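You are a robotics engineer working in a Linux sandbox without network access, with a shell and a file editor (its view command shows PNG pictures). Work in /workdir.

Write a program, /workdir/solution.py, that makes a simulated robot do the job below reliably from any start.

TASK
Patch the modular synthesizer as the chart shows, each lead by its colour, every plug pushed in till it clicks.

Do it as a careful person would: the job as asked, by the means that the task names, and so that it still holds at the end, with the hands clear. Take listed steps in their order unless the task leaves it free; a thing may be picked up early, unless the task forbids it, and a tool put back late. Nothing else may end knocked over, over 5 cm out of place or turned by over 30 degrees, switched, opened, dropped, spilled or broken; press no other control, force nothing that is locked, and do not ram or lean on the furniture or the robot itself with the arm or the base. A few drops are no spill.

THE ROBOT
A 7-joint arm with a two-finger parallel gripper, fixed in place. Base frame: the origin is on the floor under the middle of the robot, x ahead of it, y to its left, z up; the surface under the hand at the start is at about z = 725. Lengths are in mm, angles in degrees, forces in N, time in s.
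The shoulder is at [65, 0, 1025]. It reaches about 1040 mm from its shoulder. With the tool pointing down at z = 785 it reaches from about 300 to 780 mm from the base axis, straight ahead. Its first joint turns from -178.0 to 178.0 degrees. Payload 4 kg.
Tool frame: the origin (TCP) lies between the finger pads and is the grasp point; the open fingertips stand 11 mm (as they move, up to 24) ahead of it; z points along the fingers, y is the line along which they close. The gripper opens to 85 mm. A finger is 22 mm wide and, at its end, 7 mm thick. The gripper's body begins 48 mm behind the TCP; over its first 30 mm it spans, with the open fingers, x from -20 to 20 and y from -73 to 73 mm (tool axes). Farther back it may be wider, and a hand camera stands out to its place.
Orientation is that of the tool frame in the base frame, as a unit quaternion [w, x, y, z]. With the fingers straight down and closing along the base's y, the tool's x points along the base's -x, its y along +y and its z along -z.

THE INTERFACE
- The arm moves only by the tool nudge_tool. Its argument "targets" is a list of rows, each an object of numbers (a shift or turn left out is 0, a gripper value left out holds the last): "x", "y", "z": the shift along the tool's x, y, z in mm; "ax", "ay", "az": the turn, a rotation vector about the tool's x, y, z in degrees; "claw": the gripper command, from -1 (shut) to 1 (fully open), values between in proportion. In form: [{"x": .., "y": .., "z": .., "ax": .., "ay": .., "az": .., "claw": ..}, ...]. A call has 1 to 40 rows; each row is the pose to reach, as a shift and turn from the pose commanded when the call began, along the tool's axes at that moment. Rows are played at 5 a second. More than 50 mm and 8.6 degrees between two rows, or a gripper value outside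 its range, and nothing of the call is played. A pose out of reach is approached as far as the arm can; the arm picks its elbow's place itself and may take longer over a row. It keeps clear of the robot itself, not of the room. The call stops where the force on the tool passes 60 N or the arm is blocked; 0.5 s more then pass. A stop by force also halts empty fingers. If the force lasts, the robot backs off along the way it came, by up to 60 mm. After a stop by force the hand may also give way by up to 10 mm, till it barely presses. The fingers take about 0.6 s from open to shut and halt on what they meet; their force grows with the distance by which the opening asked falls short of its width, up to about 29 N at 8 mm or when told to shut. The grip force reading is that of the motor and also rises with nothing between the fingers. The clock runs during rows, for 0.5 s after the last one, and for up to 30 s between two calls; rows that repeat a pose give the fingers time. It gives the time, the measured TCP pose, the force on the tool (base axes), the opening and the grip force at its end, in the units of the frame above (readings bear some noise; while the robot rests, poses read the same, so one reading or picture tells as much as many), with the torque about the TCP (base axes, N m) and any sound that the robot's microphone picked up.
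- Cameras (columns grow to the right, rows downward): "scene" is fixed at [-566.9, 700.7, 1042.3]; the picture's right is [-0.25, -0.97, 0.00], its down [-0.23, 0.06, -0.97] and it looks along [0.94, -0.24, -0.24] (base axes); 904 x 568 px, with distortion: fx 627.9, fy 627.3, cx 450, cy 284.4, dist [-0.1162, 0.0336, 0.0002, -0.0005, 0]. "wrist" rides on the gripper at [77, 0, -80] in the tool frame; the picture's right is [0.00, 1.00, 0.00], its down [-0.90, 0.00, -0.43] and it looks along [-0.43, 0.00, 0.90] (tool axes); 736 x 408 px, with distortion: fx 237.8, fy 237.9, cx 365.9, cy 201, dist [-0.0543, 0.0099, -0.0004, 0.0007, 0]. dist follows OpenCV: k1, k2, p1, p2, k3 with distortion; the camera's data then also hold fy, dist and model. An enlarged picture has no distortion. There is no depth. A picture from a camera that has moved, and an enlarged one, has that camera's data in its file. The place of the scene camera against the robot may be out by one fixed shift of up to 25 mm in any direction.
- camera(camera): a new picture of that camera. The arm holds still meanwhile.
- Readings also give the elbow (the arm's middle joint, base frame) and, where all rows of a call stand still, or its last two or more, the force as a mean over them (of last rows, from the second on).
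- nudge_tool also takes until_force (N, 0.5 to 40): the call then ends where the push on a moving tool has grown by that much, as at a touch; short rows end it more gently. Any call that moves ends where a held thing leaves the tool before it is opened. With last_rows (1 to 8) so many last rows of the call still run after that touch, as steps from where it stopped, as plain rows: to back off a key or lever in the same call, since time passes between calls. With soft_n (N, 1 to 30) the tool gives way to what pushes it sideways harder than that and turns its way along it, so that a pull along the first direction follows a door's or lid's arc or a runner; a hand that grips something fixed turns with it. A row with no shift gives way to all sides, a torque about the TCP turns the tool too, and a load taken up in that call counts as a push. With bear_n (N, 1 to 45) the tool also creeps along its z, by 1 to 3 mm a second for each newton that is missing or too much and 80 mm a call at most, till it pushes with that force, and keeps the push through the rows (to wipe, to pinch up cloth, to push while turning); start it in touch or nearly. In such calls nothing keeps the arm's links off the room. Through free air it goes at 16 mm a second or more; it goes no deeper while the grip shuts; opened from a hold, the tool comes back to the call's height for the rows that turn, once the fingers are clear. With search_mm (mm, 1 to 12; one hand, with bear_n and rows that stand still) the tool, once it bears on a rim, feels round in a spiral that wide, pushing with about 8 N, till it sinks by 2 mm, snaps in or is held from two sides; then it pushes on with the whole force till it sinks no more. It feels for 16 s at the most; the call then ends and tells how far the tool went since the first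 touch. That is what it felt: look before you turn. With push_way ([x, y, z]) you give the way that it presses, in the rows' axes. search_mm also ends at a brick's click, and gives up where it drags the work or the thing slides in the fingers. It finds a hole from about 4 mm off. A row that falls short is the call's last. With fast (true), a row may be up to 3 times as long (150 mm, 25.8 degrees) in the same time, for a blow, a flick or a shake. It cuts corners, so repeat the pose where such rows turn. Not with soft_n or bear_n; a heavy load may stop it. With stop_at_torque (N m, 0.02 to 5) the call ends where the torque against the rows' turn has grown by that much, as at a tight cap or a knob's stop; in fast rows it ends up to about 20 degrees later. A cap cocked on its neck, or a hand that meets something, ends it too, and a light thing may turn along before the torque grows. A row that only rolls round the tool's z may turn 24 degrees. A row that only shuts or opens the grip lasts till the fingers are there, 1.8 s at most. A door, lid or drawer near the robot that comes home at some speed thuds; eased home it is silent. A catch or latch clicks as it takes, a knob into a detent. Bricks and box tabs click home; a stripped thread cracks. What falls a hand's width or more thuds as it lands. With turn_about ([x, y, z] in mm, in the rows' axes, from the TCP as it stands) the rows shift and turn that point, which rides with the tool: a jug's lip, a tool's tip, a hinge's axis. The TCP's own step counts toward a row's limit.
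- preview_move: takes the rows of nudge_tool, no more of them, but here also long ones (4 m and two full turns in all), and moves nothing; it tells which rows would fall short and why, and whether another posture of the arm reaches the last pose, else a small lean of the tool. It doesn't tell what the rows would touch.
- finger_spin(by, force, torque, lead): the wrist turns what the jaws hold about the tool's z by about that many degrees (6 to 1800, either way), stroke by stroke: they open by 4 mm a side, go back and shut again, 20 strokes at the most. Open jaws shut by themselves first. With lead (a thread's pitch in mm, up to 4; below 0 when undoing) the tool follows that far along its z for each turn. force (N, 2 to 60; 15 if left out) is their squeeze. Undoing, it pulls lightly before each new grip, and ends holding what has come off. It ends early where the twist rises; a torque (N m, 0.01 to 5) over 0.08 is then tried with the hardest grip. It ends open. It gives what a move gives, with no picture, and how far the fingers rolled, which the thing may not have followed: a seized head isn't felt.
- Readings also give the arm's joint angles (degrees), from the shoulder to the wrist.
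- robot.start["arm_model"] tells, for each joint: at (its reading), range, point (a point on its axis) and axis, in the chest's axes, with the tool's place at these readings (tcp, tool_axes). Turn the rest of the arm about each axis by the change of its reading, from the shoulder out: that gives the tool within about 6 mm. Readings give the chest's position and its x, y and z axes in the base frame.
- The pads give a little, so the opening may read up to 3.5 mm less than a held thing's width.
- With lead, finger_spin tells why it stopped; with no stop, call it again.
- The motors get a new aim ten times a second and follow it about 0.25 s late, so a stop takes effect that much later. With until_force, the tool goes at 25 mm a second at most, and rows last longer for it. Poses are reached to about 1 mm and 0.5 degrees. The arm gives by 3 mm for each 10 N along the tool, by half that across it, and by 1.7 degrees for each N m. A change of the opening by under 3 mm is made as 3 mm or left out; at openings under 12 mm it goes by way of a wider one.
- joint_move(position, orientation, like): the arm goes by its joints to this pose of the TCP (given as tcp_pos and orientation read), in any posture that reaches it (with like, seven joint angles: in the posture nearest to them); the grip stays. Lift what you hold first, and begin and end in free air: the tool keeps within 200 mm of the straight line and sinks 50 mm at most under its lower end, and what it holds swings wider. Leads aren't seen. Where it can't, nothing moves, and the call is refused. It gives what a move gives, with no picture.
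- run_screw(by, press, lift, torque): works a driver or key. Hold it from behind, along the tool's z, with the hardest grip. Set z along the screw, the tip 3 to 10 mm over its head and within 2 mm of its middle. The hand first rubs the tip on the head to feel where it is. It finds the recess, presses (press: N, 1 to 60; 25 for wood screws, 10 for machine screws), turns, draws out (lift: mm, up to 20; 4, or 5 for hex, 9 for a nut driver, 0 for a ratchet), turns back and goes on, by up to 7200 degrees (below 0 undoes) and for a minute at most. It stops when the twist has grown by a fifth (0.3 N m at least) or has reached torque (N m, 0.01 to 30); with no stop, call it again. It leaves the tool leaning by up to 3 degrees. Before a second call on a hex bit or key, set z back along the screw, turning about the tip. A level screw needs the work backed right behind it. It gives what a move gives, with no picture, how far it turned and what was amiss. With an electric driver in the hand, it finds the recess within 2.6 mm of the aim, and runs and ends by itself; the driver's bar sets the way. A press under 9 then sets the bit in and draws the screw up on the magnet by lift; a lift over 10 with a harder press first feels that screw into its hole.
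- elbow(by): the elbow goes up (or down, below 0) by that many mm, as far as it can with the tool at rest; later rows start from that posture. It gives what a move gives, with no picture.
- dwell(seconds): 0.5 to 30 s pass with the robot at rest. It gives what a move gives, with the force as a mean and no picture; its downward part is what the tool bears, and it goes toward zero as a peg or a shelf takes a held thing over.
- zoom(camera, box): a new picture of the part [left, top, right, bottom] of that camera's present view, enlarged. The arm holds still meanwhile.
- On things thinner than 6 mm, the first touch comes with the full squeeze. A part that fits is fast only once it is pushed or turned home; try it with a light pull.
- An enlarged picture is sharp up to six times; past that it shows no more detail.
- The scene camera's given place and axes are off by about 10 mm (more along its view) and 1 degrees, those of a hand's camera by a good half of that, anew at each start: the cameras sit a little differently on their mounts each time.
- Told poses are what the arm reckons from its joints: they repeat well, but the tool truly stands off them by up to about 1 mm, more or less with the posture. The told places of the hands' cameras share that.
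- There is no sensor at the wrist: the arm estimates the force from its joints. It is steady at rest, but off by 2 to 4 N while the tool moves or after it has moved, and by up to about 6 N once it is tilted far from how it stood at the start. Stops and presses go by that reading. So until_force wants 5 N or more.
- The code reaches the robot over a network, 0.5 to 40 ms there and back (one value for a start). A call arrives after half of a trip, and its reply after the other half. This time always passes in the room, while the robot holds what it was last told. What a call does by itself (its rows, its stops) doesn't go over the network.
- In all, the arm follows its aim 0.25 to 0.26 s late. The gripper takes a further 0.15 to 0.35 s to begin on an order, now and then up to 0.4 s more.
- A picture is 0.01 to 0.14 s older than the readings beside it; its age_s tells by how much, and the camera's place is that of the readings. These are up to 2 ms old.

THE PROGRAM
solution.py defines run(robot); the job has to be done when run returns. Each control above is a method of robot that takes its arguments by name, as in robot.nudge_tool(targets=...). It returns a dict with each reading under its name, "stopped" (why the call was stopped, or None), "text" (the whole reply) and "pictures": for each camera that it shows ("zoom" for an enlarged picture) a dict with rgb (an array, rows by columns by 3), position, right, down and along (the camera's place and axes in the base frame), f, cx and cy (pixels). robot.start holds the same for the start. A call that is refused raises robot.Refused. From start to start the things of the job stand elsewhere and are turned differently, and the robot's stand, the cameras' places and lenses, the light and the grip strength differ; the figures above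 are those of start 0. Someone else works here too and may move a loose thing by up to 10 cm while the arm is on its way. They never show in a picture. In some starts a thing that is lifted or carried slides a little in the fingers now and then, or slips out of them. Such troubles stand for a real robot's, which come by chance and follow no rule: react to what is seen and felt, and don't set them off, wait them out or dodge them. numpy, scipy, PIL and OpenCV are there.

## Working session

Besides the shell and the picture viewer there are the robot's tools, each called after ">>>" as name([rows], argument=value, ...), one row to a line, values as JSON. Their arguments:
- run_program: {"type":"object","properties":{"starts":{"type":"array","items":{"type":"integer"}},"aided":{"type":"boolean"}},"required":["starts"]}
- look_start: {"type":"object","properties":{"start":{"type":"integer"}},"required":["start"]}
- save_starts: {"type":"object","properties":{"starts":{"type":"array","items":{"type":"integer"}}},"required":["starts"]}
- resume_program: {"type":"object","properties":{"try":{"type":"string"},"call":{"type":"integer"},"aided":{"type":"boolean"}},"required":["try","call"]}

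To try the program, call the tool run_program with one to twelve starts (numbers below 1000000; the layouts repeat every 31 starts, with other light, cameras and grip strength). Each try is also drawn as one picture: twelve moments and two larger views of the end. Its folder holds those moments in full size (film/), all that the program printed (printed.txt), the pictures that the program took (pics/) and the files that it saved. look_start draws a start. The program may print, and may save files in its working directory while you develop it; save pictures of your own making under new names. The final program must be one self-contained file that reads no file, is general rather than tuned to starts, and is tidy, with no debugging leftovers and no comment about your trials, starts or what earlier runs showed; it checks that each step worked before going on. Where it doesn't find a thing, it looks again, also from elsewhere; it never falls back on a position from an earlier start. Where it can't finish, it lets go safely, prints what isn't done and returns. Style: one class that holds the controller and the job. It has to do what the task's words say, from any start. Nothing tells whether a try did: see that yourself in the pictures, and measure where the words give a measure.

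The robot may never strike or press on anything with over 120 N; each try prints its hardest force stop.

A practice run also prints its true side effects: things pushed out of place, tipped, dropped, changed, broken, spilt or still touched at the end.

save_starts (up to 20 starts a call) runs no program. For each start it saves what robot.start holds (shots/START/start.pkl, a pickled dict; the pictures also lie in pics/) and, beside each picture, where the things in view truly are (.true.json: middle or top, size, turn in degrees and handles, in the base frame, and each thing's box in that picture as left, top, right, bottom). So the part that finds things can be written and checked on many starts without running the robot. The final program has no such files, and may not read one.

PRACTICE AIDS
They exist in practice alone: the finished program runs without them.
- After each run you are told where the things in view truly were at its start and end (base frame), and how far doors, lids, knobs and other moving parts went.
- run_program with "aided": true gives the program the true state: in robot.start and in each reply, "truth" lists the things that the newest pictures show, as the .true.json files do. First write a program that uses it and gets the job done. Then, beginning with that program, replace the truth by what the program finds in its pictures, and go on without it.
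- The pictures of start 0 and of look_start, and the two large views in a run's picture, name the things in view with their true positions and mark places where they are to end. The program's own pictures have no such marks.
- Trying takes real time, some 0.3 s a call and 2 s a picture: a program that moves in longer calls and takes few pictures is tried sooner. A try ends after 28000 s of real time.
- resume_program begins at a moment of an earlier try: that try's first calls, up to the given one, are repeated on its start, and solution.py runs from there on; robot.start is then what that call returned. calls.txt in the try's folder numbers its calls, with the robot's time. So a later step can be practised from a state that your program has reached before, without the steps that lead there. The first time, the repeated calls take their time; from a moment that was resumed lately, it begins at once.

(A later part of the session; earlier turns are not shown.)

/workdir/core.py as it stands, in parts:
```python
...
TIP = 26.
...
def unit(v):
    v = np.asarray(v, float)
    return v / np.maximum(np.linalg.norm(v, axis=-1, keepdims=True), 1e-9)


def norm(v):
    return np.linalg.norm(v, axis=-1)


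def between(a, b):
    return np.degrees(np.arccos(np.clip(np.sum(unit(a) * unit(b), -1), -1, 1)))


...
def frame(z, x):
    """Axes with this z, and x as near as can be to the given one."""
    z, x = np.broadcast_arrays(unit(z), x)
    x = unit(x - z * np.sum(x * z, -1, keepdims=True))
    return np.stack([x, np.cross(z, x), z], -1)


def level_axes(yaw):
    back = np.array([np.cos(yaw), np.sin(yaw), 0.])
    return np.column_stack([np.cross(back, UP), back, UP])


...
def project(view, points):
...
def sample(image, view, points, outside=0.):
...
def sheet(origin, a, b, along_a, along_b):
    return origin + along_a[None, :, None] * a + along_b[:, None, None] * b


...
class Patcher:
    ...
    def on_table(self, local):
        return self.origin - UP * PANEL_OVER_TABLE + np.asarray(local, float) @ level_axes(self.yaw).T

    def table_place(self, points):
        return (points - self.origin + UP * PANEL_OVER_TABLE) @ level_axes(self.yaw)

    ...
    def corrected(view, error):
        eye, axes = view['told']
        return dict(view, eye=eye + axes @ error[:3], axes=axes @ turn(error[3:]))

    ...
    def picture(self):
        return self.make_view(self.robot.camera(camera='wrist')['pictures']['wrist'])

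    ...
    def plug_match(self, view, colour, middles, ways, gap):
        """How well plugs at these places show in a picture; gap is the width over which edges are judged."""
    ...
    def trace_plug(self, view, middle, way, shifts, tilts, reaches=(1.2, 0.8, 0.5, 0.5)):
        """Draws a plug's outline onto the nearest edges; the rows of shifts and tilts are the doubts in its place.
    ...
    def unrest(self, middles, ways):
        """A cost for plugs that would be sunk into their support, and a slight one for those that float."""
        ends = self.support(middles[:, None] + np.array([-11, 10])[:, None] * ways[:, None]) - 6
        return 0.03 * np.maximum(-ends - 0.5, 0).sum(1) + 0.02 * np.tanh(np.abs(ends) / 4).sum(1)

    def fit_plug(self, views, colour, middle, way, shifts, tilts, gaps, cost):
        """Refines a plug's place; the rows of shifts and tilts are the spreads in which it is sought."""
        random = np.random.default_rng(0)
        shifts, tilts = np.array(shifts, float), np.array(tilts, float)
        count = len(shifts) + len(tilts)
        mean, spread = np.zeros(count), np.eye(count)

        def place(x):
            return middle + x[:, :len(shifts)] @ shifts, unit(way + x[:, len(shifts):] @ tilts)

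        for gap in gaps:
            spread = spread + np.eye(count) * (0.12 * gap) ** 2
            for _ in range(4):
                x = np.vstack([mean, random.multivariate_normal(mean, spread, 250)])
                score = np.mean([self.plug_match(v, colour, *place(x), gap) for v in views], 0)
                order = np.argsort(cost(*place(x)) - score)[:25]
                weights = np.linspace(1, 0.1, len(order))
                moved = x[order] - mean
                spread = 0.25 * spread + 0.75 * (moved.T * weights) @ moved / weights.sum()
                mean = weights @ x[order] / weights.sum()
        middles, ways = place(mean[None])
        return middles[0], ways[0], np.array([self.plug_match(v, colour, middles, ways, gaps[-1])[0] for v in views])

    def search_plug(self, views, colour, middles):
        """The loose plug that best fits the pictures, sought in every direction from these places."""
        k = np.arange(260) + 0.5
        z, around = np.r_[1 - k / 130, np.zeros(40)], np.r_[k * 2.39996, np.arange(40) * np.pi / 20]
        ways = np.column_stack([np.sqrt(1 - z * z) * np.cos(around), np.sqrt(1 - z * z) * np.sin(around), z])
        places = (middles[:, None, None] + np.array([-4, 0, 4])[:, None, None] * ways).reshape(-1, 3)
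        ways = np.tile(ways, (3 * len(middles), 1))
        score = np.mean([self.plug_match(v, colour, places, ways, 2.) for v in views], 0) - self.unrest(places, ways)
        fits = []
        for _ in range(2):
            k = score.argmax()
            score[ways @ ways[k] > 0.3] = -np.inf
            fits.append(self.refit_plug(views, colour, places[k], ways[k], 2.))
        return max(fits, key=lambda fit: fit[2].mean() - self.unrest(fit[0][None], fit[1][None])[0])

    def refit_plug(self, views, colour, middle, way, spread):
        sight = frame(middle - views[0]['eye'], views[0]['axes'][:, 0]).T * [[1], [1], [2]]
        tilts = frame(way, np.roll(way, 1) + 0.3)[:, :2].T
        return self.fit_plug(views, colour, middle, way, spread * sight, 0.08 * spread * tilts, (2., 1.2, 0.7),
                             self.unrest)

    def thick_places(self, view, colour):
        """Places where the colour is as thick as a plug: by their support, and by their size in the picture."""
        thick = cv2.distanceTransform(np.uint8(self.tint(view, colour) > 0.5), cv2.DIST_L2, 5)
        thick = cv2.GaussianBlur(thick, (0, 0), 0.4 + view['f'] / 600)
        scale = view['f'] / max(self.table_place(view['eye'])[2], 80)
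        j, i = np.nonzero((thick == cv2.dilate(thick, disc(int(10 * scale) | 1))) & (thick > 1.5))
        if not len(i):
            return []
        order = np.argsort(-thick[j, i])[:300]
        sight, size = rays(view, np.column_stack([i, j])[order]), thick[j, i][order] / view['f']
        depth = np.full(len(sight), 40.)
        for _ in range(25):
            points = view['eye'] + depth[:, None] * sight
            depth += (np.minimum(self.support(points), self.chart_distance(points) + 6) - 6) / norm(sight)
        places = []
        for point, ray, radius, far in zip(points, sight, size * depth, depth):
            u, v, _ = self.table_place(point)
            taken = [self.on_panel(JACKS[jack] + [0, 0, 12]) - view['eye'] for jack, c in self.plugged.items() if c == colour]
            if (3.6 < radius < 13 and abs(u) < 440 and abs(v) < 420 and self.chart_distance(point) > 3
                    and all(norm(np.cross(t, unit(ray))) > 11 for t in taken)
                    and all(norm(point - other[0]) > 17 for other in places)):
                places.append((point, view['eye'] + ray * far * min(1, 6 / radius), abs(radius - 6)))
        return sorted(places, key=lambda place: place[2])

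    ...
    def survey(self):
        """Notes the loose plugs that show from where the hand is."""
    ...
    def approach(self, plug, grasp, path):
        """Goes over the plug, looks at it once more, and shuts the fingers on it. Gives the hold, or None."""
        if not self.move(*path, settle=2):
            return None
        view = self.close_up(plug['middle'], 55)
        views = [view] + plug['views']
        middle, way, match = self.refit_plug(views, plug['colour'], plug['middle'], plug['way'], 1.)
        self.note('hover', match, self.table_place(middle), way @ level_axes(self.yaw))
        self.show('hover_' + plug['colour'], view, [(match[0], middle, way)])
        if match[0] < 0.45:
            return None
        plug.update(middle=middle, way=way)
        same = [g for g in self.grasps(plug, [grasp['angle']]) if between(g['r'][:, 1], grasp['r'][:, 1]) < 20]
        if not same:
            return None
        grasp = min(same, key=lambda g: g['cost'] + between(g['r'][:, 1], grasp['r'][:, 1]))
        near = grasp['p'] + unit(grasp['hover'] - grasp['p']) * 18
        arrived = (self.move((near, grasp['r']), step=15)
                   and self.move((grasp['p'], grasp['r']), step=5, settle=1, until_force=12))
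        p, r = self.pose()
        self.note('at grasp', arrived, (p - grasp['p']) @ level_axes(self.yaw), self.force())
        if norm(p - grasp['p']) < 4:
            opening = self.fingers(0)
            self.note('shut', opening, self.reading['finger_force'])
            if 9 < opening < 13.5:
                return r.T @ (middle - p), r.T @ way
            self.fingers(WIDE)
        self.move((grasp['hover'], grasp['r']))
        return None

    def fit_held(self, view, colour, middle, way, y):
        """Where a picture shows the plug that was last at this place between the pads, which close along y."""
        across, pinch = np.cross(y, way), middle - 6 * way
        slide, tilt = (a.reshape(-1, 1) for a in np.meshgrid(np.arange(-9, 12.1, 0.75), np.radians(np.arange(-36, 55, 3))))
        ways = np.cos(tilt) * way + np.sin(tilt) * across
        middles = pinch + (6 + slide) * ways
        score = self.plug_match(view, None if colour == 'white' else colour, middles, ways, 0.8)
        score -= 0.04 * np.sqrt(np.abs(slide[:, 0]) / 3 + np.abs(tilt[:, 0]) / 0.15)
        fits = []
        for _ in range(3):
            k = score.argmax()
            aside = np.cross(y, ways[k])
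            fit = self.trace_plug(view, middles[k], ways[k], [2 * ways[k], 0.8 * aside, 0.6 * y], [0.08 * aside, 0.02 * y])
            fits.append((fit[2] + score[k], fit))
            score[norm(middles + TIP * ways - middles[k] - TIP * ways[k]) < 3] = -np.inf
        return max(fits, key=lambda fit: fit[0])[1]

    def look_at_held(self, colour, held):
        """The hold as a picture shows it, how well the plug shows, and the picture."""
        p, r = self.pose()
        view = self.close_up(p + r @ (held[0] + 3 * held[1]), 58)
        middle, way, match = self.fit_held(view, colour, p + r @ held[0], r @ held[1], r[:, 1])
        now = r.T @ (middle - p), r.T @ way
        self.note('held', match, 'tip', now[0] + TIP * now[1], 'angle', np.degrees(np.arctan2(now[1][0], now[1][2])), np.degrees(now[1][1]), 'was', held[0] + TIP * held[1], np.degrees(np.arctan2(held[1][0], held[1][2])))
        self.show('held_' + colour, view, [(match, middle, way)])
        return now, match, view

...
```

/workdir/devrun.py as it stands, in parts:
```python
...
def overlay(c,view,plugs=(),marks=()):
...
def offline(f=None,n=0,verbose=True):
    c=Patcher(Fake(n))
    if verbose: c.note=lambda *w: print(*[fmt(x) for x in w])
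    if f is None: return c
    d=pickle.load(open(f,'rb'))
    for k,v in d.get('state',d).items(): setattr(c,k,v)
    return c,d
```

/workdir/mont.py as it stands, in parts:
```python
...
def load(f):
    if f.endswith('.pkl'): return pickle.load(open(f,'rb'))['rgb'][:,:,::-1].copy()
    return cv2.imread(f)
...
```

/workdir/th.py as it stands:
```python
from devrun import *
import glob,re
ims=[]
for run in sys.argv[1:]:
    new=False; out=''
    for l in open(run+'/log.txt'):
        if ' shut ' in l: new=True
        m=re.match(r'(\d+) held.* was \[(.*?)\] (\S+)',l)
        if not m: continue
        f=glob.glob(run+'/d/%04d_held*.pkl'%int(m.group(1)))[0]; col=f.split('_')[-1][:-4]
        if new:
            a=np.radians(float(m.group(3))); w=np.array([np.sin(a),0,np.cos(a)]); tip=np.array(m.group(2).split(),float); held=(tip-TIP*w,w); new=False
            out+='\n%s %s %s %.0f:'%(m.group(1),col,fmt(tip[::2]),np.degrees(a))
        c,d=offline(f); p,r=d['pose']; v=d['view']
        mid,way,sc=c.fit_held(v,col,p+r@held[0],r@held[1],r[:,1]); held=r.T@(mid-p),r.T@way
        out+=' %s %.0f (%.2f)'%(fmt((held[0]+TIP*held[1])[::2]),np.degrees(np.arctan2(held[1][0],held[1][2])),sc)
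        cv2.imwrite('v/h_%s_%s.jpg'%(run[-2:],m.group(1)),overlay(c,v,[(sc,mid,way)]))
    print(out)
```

View /workdir/v/a.png

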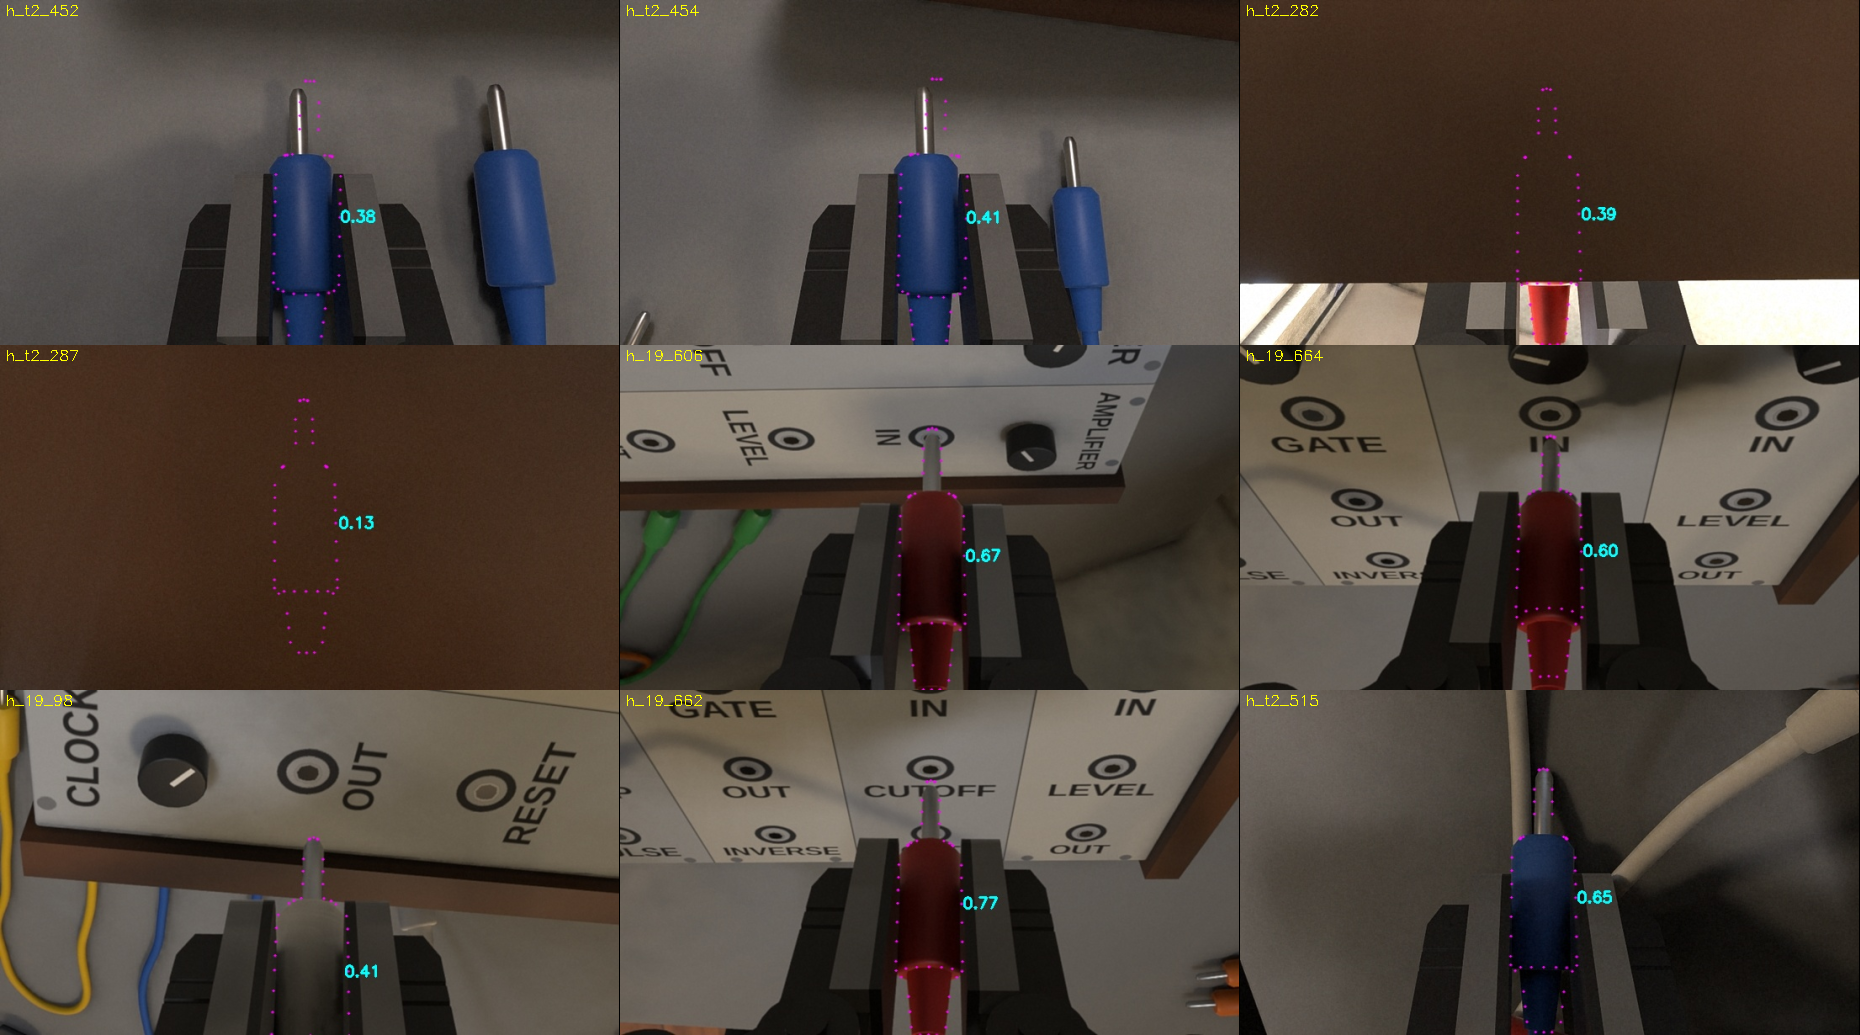

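```bash
cd /workdir && python - <<'E'
s=open('core.py').read()
a=s.index('    def fit_held'); b=s.index('    def look_at_held')
s=s[:a]+'''    def fit_held(self, view, colour, middle, way, y):
        """Where a picture shows the plug that was last at this place between the pads, which close along y."""
        across, pinch = np.cross(y, way), middle - 6 * way
        tinted = None if colour == 'white' else colour

        def merit(fit):
            return fit[2] + self.plug_match(view, tinted, fit[0][None], fit[1][None], 0.8)[0]

        kept = self.trace_plug(view, middle, way, [0.3 * way, 0.2 * across, 0.4 * y], [0.008 * across, 0.01 * y])
        fits = [(merit(kept) + 0.12, kept)]
        slide, tilt, side = (a.reshape(-1, 1) for a in np.meshgrid(
            np.arange(-9, 12.1, 0.75), np.radians(np.arange(-36, 55, 3)), [-0.6, 0, 0.6]))
        ways = np.cos(tilt) * way + np.sin(tilt) * across
        middles = pinch + (6 + slide) * ways + side * y
        score = self.plug_match(view, tinted, middles, ways, 0.8)
        score -= 0.04 * np.sqrt(np.abs(slide[:, 0]) / 3 + np.abs(tilt[:, 0]) / 0.15)
        for _ in range(3):
            k = score.argmax()
            aside = np.cross(y, ways[k])
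            fit = self.trace_plug(view, middles[k], ways[k], [2 * ways[k], 1.2 * aside, 0.6 * y], [0.08 * aside, 0.02 * y])
            fits.append((merit(fit) - 0.002 * between(fit[1], way), fit))
            score[norm(middles + TIP * ways - middles[k] - TIP * ways[k]) < 3] = -np.inf
        return max(fits, key=lambda fit: fit[0])[1]

'''+s[b:]
a=s.index('    def search_plug'); b=s.index('    def thick_places')
s=s[:a]+'''    def search_plug(self, views, colour, middles):
        """The loose plug that best fits the pictures, sought in every direction from these places."""
        k = np.arange(260) + 0.5
        z, around = np.r_[1 - k / 130, np.zeros(40)], np.r_[k * 2.39996, np.arange(40) * np.pi / 20]
        ways = np.column_stack([np.sqrt(1 - z * z) * np.cos(around), np.sqrt(1 - z * z) * np.sin(around), z])
        places = (middles[:, None, None] + np.array([-5, 0, 5])[:, None, None] * ways).reshape(-1, 3)
        ways = np.tile(ways, (3 * len(middles), 1))
        score = np.mean([self.plug_match(v, colour, places, ways, 2.) for v in views], 0) - self.unrest(places, ways)
        fits = []
        for _ in range(2):
            k = score.argmax()
            score[ways @ ways[k] > 0.5] = -np.inf
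            fits.append(self.refit_plug(views, colour, places[k], ways[k], 2.))
        return max(fits, key=lambda fit: fit[2].mean() - self.unrest(fit[0][None], fit[1][None])[0])

    def refit_plug(self, views, colour, middle, way, spread):
        """Middle and way of a loose plug near the given ones, and how well it shows in each picture."""
        sight = frame(middle - views[0]['eye'], views[0]['axes'][:, 0]).T
        tilts = frame(way, np.roll(way, 1) + 0.3)[:, :2].T
        middle, way = self.fit_plug(views, colour, middle, way, spread * sight * [[1], [1], [2]], 0.08 * spread * tilts)
        tilts = frame(way, np.roll(way, 1) + 0.3)[:, :2].T
        depth, tilt = (0.8, 0.03) if len(views) > 1 else (3, 0.06)
        fits = [self.trace_plug(v, middle, way, sight * [[1], [1], [depth]], tilt * tilts) for v in views]
        match = [np.sqrt(share * max(self.plug_match(v, colour, m[None], w[None], 0.7)[0], 0))
                 for v, (m, w, share) in zip(views, fits)]
        return fits[0][0], fits[0][1], np.array(match)

'''+s[b:]
a=s.index('    def fit_plug'); b=s.index('    def search_plug')
s=s[:a]+'''    def fit_plug(self, views, colour, middle, way, shifts, tilts):
        """Moves a loose plug to where it fits the pictures; the rows of shifts and tilts span the search."""
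        random = np.random.default_rng(0)
        mean, spread = np.zeros(5), np.eye(5)

        def place(x):
            return middle + x[..., :3] @ shifts, unit(way + x[..., 3:] @ tilts)

        for gap in (2., 1.2, 0.7):
            spread = spread + np.eye(5) * (0.12 * gap) ** 2
            for _ in range(3):
                x = np.vstack([mean, random.multivariate_normal(mean, spread, 220)])
                score = np.mean([self.plug_match(v, colour, *place(x), gap) for v in views], 0)
                order = np.argsort(self.unrest(*place(x)) - score)[:22]
                weights = np.linspace(1, 0.1, len(order))
                moved = x[order] - mean
                spread = 0.25 * spread + 0.75 * (moved.T * weights) @ moved / weights.sum()
                mean = weights @ x[order] / weights.sum()
        return place(mean)

'''+s[b:]
s=s.replace('''                return r.T @ (middle - p), r.T @ way
''','''                return r.T @ (middle - p) * [1, 0, 1], unit(r.T @ way * [1, 0, 1])
''')
open('core.py','w').write(s)
t=open('th.py').read().replace("held=(tip-TIP*w,w)","tip[1]=0; held=(tip-TIP*w,w)")
open('th.py','w').write(t)
E
python th.py runs/011_start2 runs/011_start12 runs/011_start19 | cut -c1-170
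cat > te.py <<'E'
from devrun import *
import glob
res=[]
for f in sorted(sum([glob.glob(r+'/d/*examine*.pkl')[::3] for r in sys.argv[1:]],[])):
    c,d=offline(f); v=d['view']; col=f.split('_')[-1][:-4]
    for a,b,e in c.thick_places(v,col)[:1]:
        t=time.time(); m,w,sc=c.search_plug([v],col,np.array([a,b])); res.append((sc[0],col,c.table_place(m),w[2],f,time.time()-t))
        x,y=np.clip(project(v,m),[150,100],[586,310]).astype(int)
        res[-1]+=(overlay(c,v,[(sc[0],m,w)])[y-100:y+100,x-150:x+150],)
res.sort(key=lambda r:r[0]); print(len(res),np.mean([r[5] for r in res]))
print(' '.join('%s%.2f/%.0f/%.0f'%(r[1][0],r[0],r[2][2],np.degrees(r[3])) for r in res))
sel=[r for r in res if r[0]>.3][:42]
ims=[cv2.resize(r[6],(264,176)) for r in sel]; ims+=[ims[0]*0]*(42-len(ims))
cv2.imwrite('v/a.png',np.vstack([np.hstack(ims[i:i+7]) for i in range(0,42,7)]))
E
python te.py runs/011_start2 runs/011_start12 runs/011_start19
```

```text
73 white [12.6 44.9] 40: [12.6 45.1] 40 (0.64) [12.2 44.9] 39 (0.62) [12.3 45.1] 39 (0.68) [12.3 45.1] 39 (0.61)
266 red [15.5 43.8] 45: [15.5 43.7] 45 (0.66) [15.6 43.7] 45 (0.69) [15.8 43.7] 45 (0.66) [15.8 43.7] 45 (0.73) [16.0 43.7] 45 (0.67) [15.8 43.5] 45 (0.38) [15.7 43.5] 45
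311 red [16.0 43.5] 44: [14.9 45.2] 43 (0.65) [15.1 45.3] 44 (0.68)
336 red [16.5 43.8] 44: [16.5 43.9] 44 (0.57) [16.8 44.1] 44 (0.72)
361 red [14.1 45.1] 40: [14.1 45.2] 40 (0.65) [14.1 45.3] 40 (0.67) [14.2 45.4] 40 (0.64) [14.1 45.3] 40 (0.69) [14.3 45.4] 40 (0.67) [14.2 45.4] 40 (0.72)
452 blue [15.7 43.0] 45: [15.8 43.2] 45 (0.66) [15.7 43.2] 45 (0.65) [15.7 43.2] 45 (0.71) [15.7 43.3] 45 (0.69) [15.4 43.2] 45 (0.74) [15.8 43.5] 45 (0.68) [15.8 43.5] 4
515 blue [16.9 45.0] 45: [18.0 47.3] 44 (0.75) [17.7 47.1] 44 (0.64) [17.8 47.1] 44 (0.69) [17.7 47.0] 45 (0.75)

96 white [16.0 43.4] 45: [15.6 43.2] 45 (0.61) [16.6 42.7] 49 (0.67) [16.6 42.8] 49 (0.58) [16.7 42.9] 49 (0.53)
556 red [7.6 46.0] 30: [7.5 45.9] 30 (0.66) [7.5 45.8] 30 (0.75) [8.0 46.2] 33 (0.71) [7.8 46.0] 33 (0.73)
679 blue [13.3 44.6] 40: [13.2 44.7] 40 (0.62) [13.4 45.0] 40 (0.70) [13.6 45.2] 40 (0.69) [13.6 45.2] 40 (0.73)
800 orange [15.3 43.7] 45: [15.1 43.6] 45 (0.54) [15.0 43.5] 45 (0.67) [15.1 43.6] 45 (0.67) [15.2 43.8] 45 (0.68)
909 orange [10.0 45.7] 35: [12.6 47.9] 38 (0.64) [12.5 47.9] 38 (0.72) [12.7 48.1] 38 (0.73) [12.6 48.1] 38 (0.77)
1020 orange [7.5 46.6] 30: [7.5 46.6] 30 (0.53) [6.9 46.4] 30 (0.74) [7.0 46.6] 29 (0.71) [7.0 46.7] 29 (0.72)

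90 white [7.5 46.0] 30: [7.4 45.9] 30 (0.70) [7.1 45.9] 30 (0.68) [7.6 46.1] 30 (0.59) [7.4 46.1] 30 (0.36)
559 red [10.3 45.7] 35: [10.4 45.8] 35 (0.76) [10.4 45.9] 35 (0.79) [10.9 46.2] 35 (0.64) [10.8 46.1] 35 (0.71)
599 red [9.8 46.8] 35: [10.0 47.1] 35 (0.57) [9.8 47.0] 34 (0.65) [12.2 45.8] 41 (0.67) [9.6 48.5] 37 (0.73)
656 red [7.0 45.3] 30: [7.4 46.3] 33 (0.64) [7.3 46.4] 33 (0.70) [7.9 45.9] 37 (0.78) [5.7 48.4] 32 (0.69)
697 red [7.0 45.6] 30: [7.0 45.7] 30 (0.55) [6.7 45.7] 30 (0.72) [6.8 46.0] 30 (0.73) [6.5 46.1] 29 (0.73)
202 0.25303317768739003
w0.12/6/0 w0.13/7/-0 w0.14/6/1 y0.16/6/2 w0.17/13/-41 w0.17/6/-2 w0.18/7/-5 o0.20/7/4 w0.20/7/6 w0.20/8/8 o0.21/7/-2 w0.22/10/-21 o0.22/6/0 w0.22/6/-1 w0.23/69/-27 w0.23/54/-8 w0.23/55/-10 w0.23/63/-14 w0.23/17/-54 w0.23/6/-1 w0.24/68/-3 w0.24/6/-1 w0.24/9/-20 w0.24/6/-1 w0.24/6/-3 w0.24/100/55 w0.24/6/-1 w0.24/8/5 o0.24/85/21 w0.25/6/-2 w0.25/6/2 w0.25/73/-29 w0.25/22/-44 o0.26/82/-39 w0.26/7/-7 o0.26/6/-6 w0.27/6/-2 w0.27/14/-45 w0.27/8/6 o0.27/77/21 w0.27/8/8 o0.28/59/19 w0.28/6/-1 w0.28/6/-0 w0.28/7/-2 w0.29/68/36 w0.29/6/-1 o0.29/160/37 w0.29/91/51 w0.29/84/5 w0.29/9/13 w0.29/8/11 w0.29/7/-3 w0.29/11/20 w0.29/6/3 w0.30/83/23 o0.30/64/-19 o0.30/66/-19 o0.30/148/43 w0.30/46/-39 w0.30/6/4 w0.30/10/-21 w0.30/5/1 w0.30/10/-22 w0.31/10/-19 o0.31/48/-20 w0.31/9/-17 w0.31/9/19 w0.31/62/18 w0.31/13/37 r0.32/10/-23 o0.32/80/-9 w0.32/10/-20 o0.32/57/-26 o0.32/84/-21 w0.32/6/-3 w0.32/9/13 b0.32/54/4 w0.32/56/40 w0.32/77/11 o0.32/68/-22 o0.32/60/-35 w0.32/7/-1 o0.33/70/17 o0.33/7/-6 o0.33/65/-52 o0.33/144/-48 o0.34/46/-57 w0.34/48/31 w0.34/14/-45 w0.35/15/46 w0.35/7/2 o0.35/84/-43 o0.35/87/28 w0.35/113/51 w0.36/8/7 w0.36/67/-34 w0.36/80/53 o0.36/59/19 w0.37/6/-7 o0.37/84/19 w0.37/6/-1 o0.38/174/55 w0.38/90/26 w0.38/49/24 o0.39/54/-51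 g0.39/14/-55 o0.40/54/-23 o0.40/46/23 w0.40/65/-41 w0.40/53/-24 o0.40/100/18 o0.40/72/-53 w0.40/6/-7 o0.40/55/-25 o0.40/64/-30 o0.41/68/42 o0.41/66/43 o0.41/81/-47 w0.42/13/-41 o0.42/78/53 o0.42/87/-44 w0.42/46/10 o0.42/68/19 w0.42/8/-7 o0.43/66/-37 w0.43/6/1 w0.44/7/5 o0.44/62/21 o0.45/94/21 y0.45/6/-6 o0.46/12/-36 o0.47/46/-21 o0.47/69/-36 o0.47/51/-17 o0.47/101/29 o0.47/66/-44 o0.48/12/31 o0.49/102/27 o0.49/101/25 o0.51/51/-43 r0.51/11/-29 w0.51/7/-8 w0.52/48/21 b0.56/3/2 p0.57/7/1 r0.57/82/53 o0.58/9/22 r0.59/94/-6 r0.62/91/-8 p0.63/4/-3 p0.65/9/1 w0.65/58/12 p0.68/3/-3 p0.69/3/-0 p0.69/3/-2 o0.70/6/2 p0.70/3/-2 p0.70/2/-0 y0.71/5/-1 g0.72/3/-1 r0.72/11/16 o0.72/85/-53 p0.74/4/-2 o0.75/7/0 w0.76/5/1 r0.77/6/4 o0.77/4/6 o0.78/4/-0 g0.78/3/-2 o0.78/6/0 o0.79/6/-2 g0.79/3/-1 o0.79/7/0 o0.79/7/-2 o0.79/4/2 o0.79/7/0 w0.79/6/0 g0.80/4/-2 o0.80/4/2 g0.80/5/-0 y0.80/5/-0 r0.80/4/2 r0.80/5/2 g0.81/4/-1 y0.82/5/-1 g0.82/5/-3 y0.83/5/-0 y0.83/5/-0 y0.83/5/2 y0.83/5/2 r0.84/3/1 r0.84/13/36 p0.84/6/-2 r0.84/10/-23 y0.84/5/2 r0.85/10/-23 r0.85/10/-24 r0.85/8/-17 y0.85/5/-1 b0.86/11/-20 r0.87/5/-1
```

View /workdir/v/a.png

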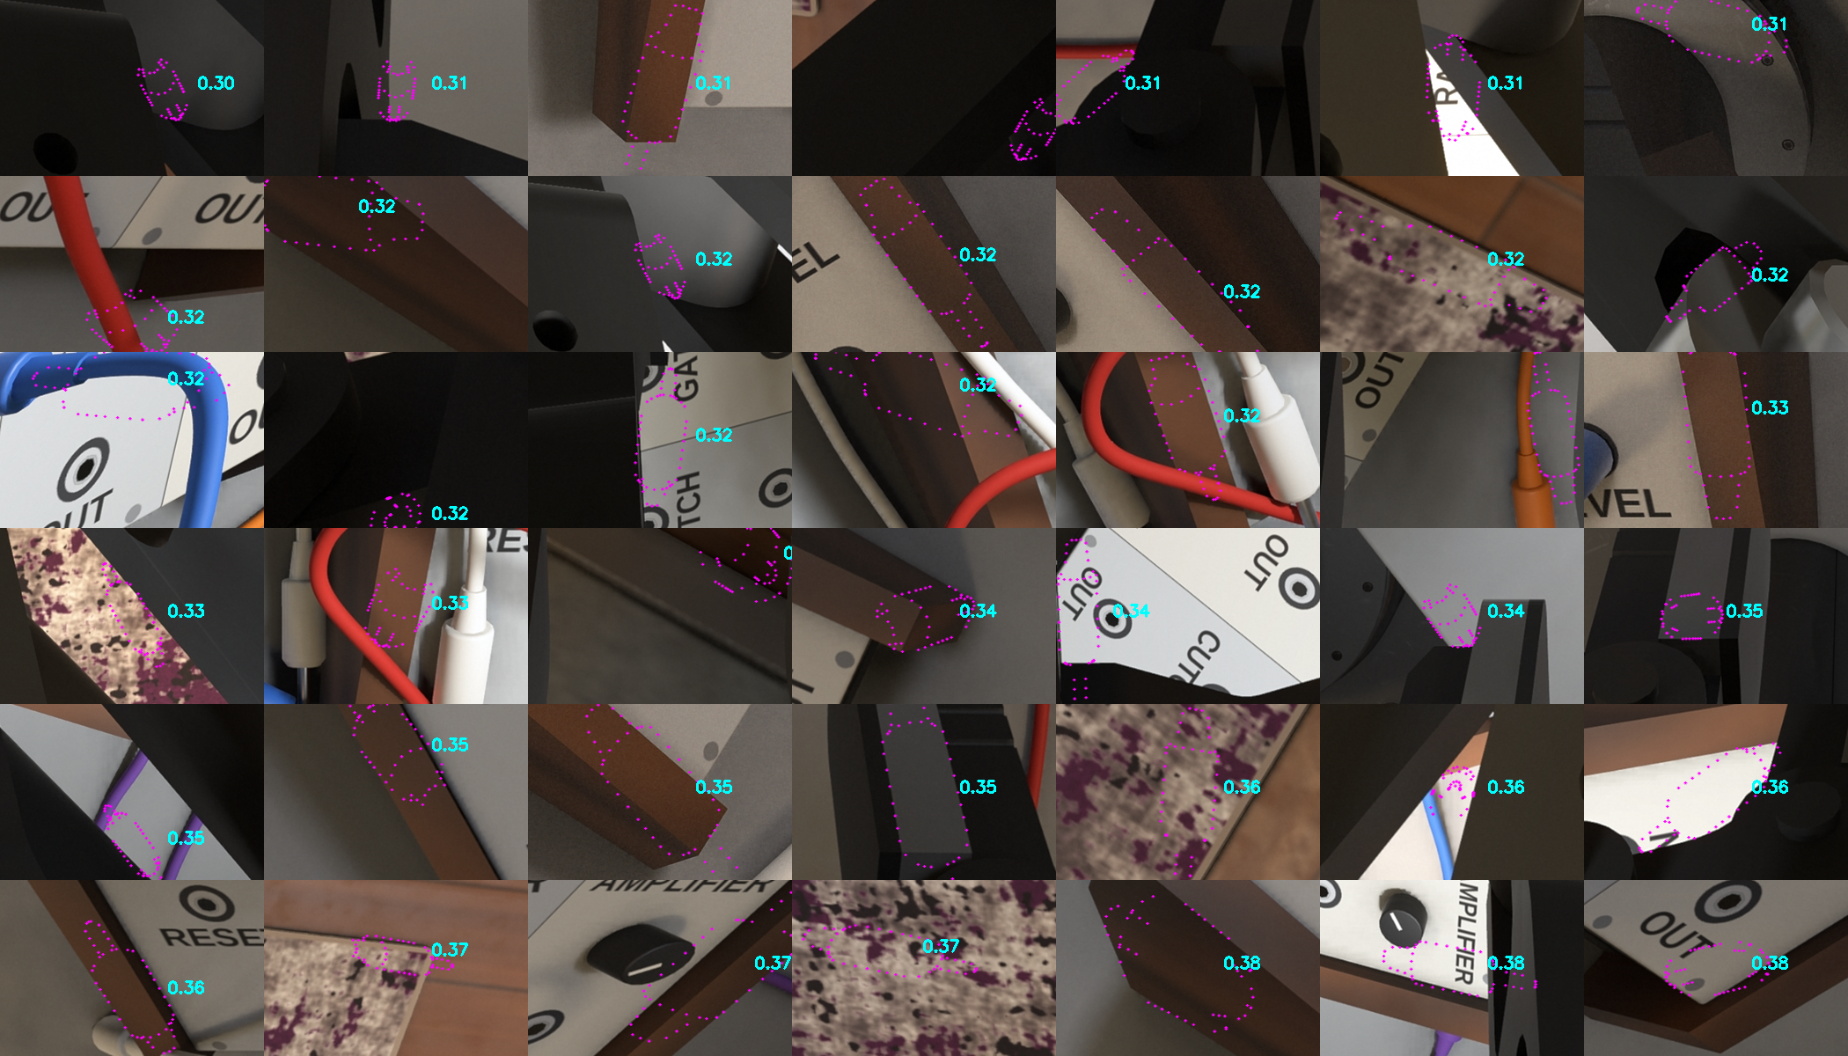

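```bash
cd /workdir && cat > t.py <<'E'
from devrun import *
ims=[]
for s in (0,2,11,12,17,19):
  d=pickle.load(open(f'runs/010_start{s}/survey.pkl','rb'))
  c=offline(n=s); c.origin,c.yaw=d['origin'],d['yaw']; L=level_axes(c.yaw)
  g=sheet(c.on_table([0,0,0]),L[:,0],L[:,1],np.arange(-700,760,2.4),np.arange(330,-400,-2.4))
  a,b=[sample(v['rgb'],v,g) for v in (c.corrected(d['views'][i],d['mount']) for i in (4,8))]
  im=np.where((np.arange(a.shape[1])<290)[None,:,None],a,b)[:,:,::-1].copy(); im=np.uint8(255*(im/255.)**.6)
  for u in range(-600,701,100): x=int((u+700)/2.4); cv2.line(im,(x,0),(x,400),(0,255,255) if u==500 else (90,90,0),1)
  for v in (-200,0): y=int((330-v)/2.4); cv2.line(im,(0,y),(700,y),(90,90,0),1)
  ims.append(im)
cv2.imwrite('v/a.png',np.vstack([np.hstack(ims[:3]),np.hstack(ims[3:])]))
E
python t.py
```

```text
(no output)
```

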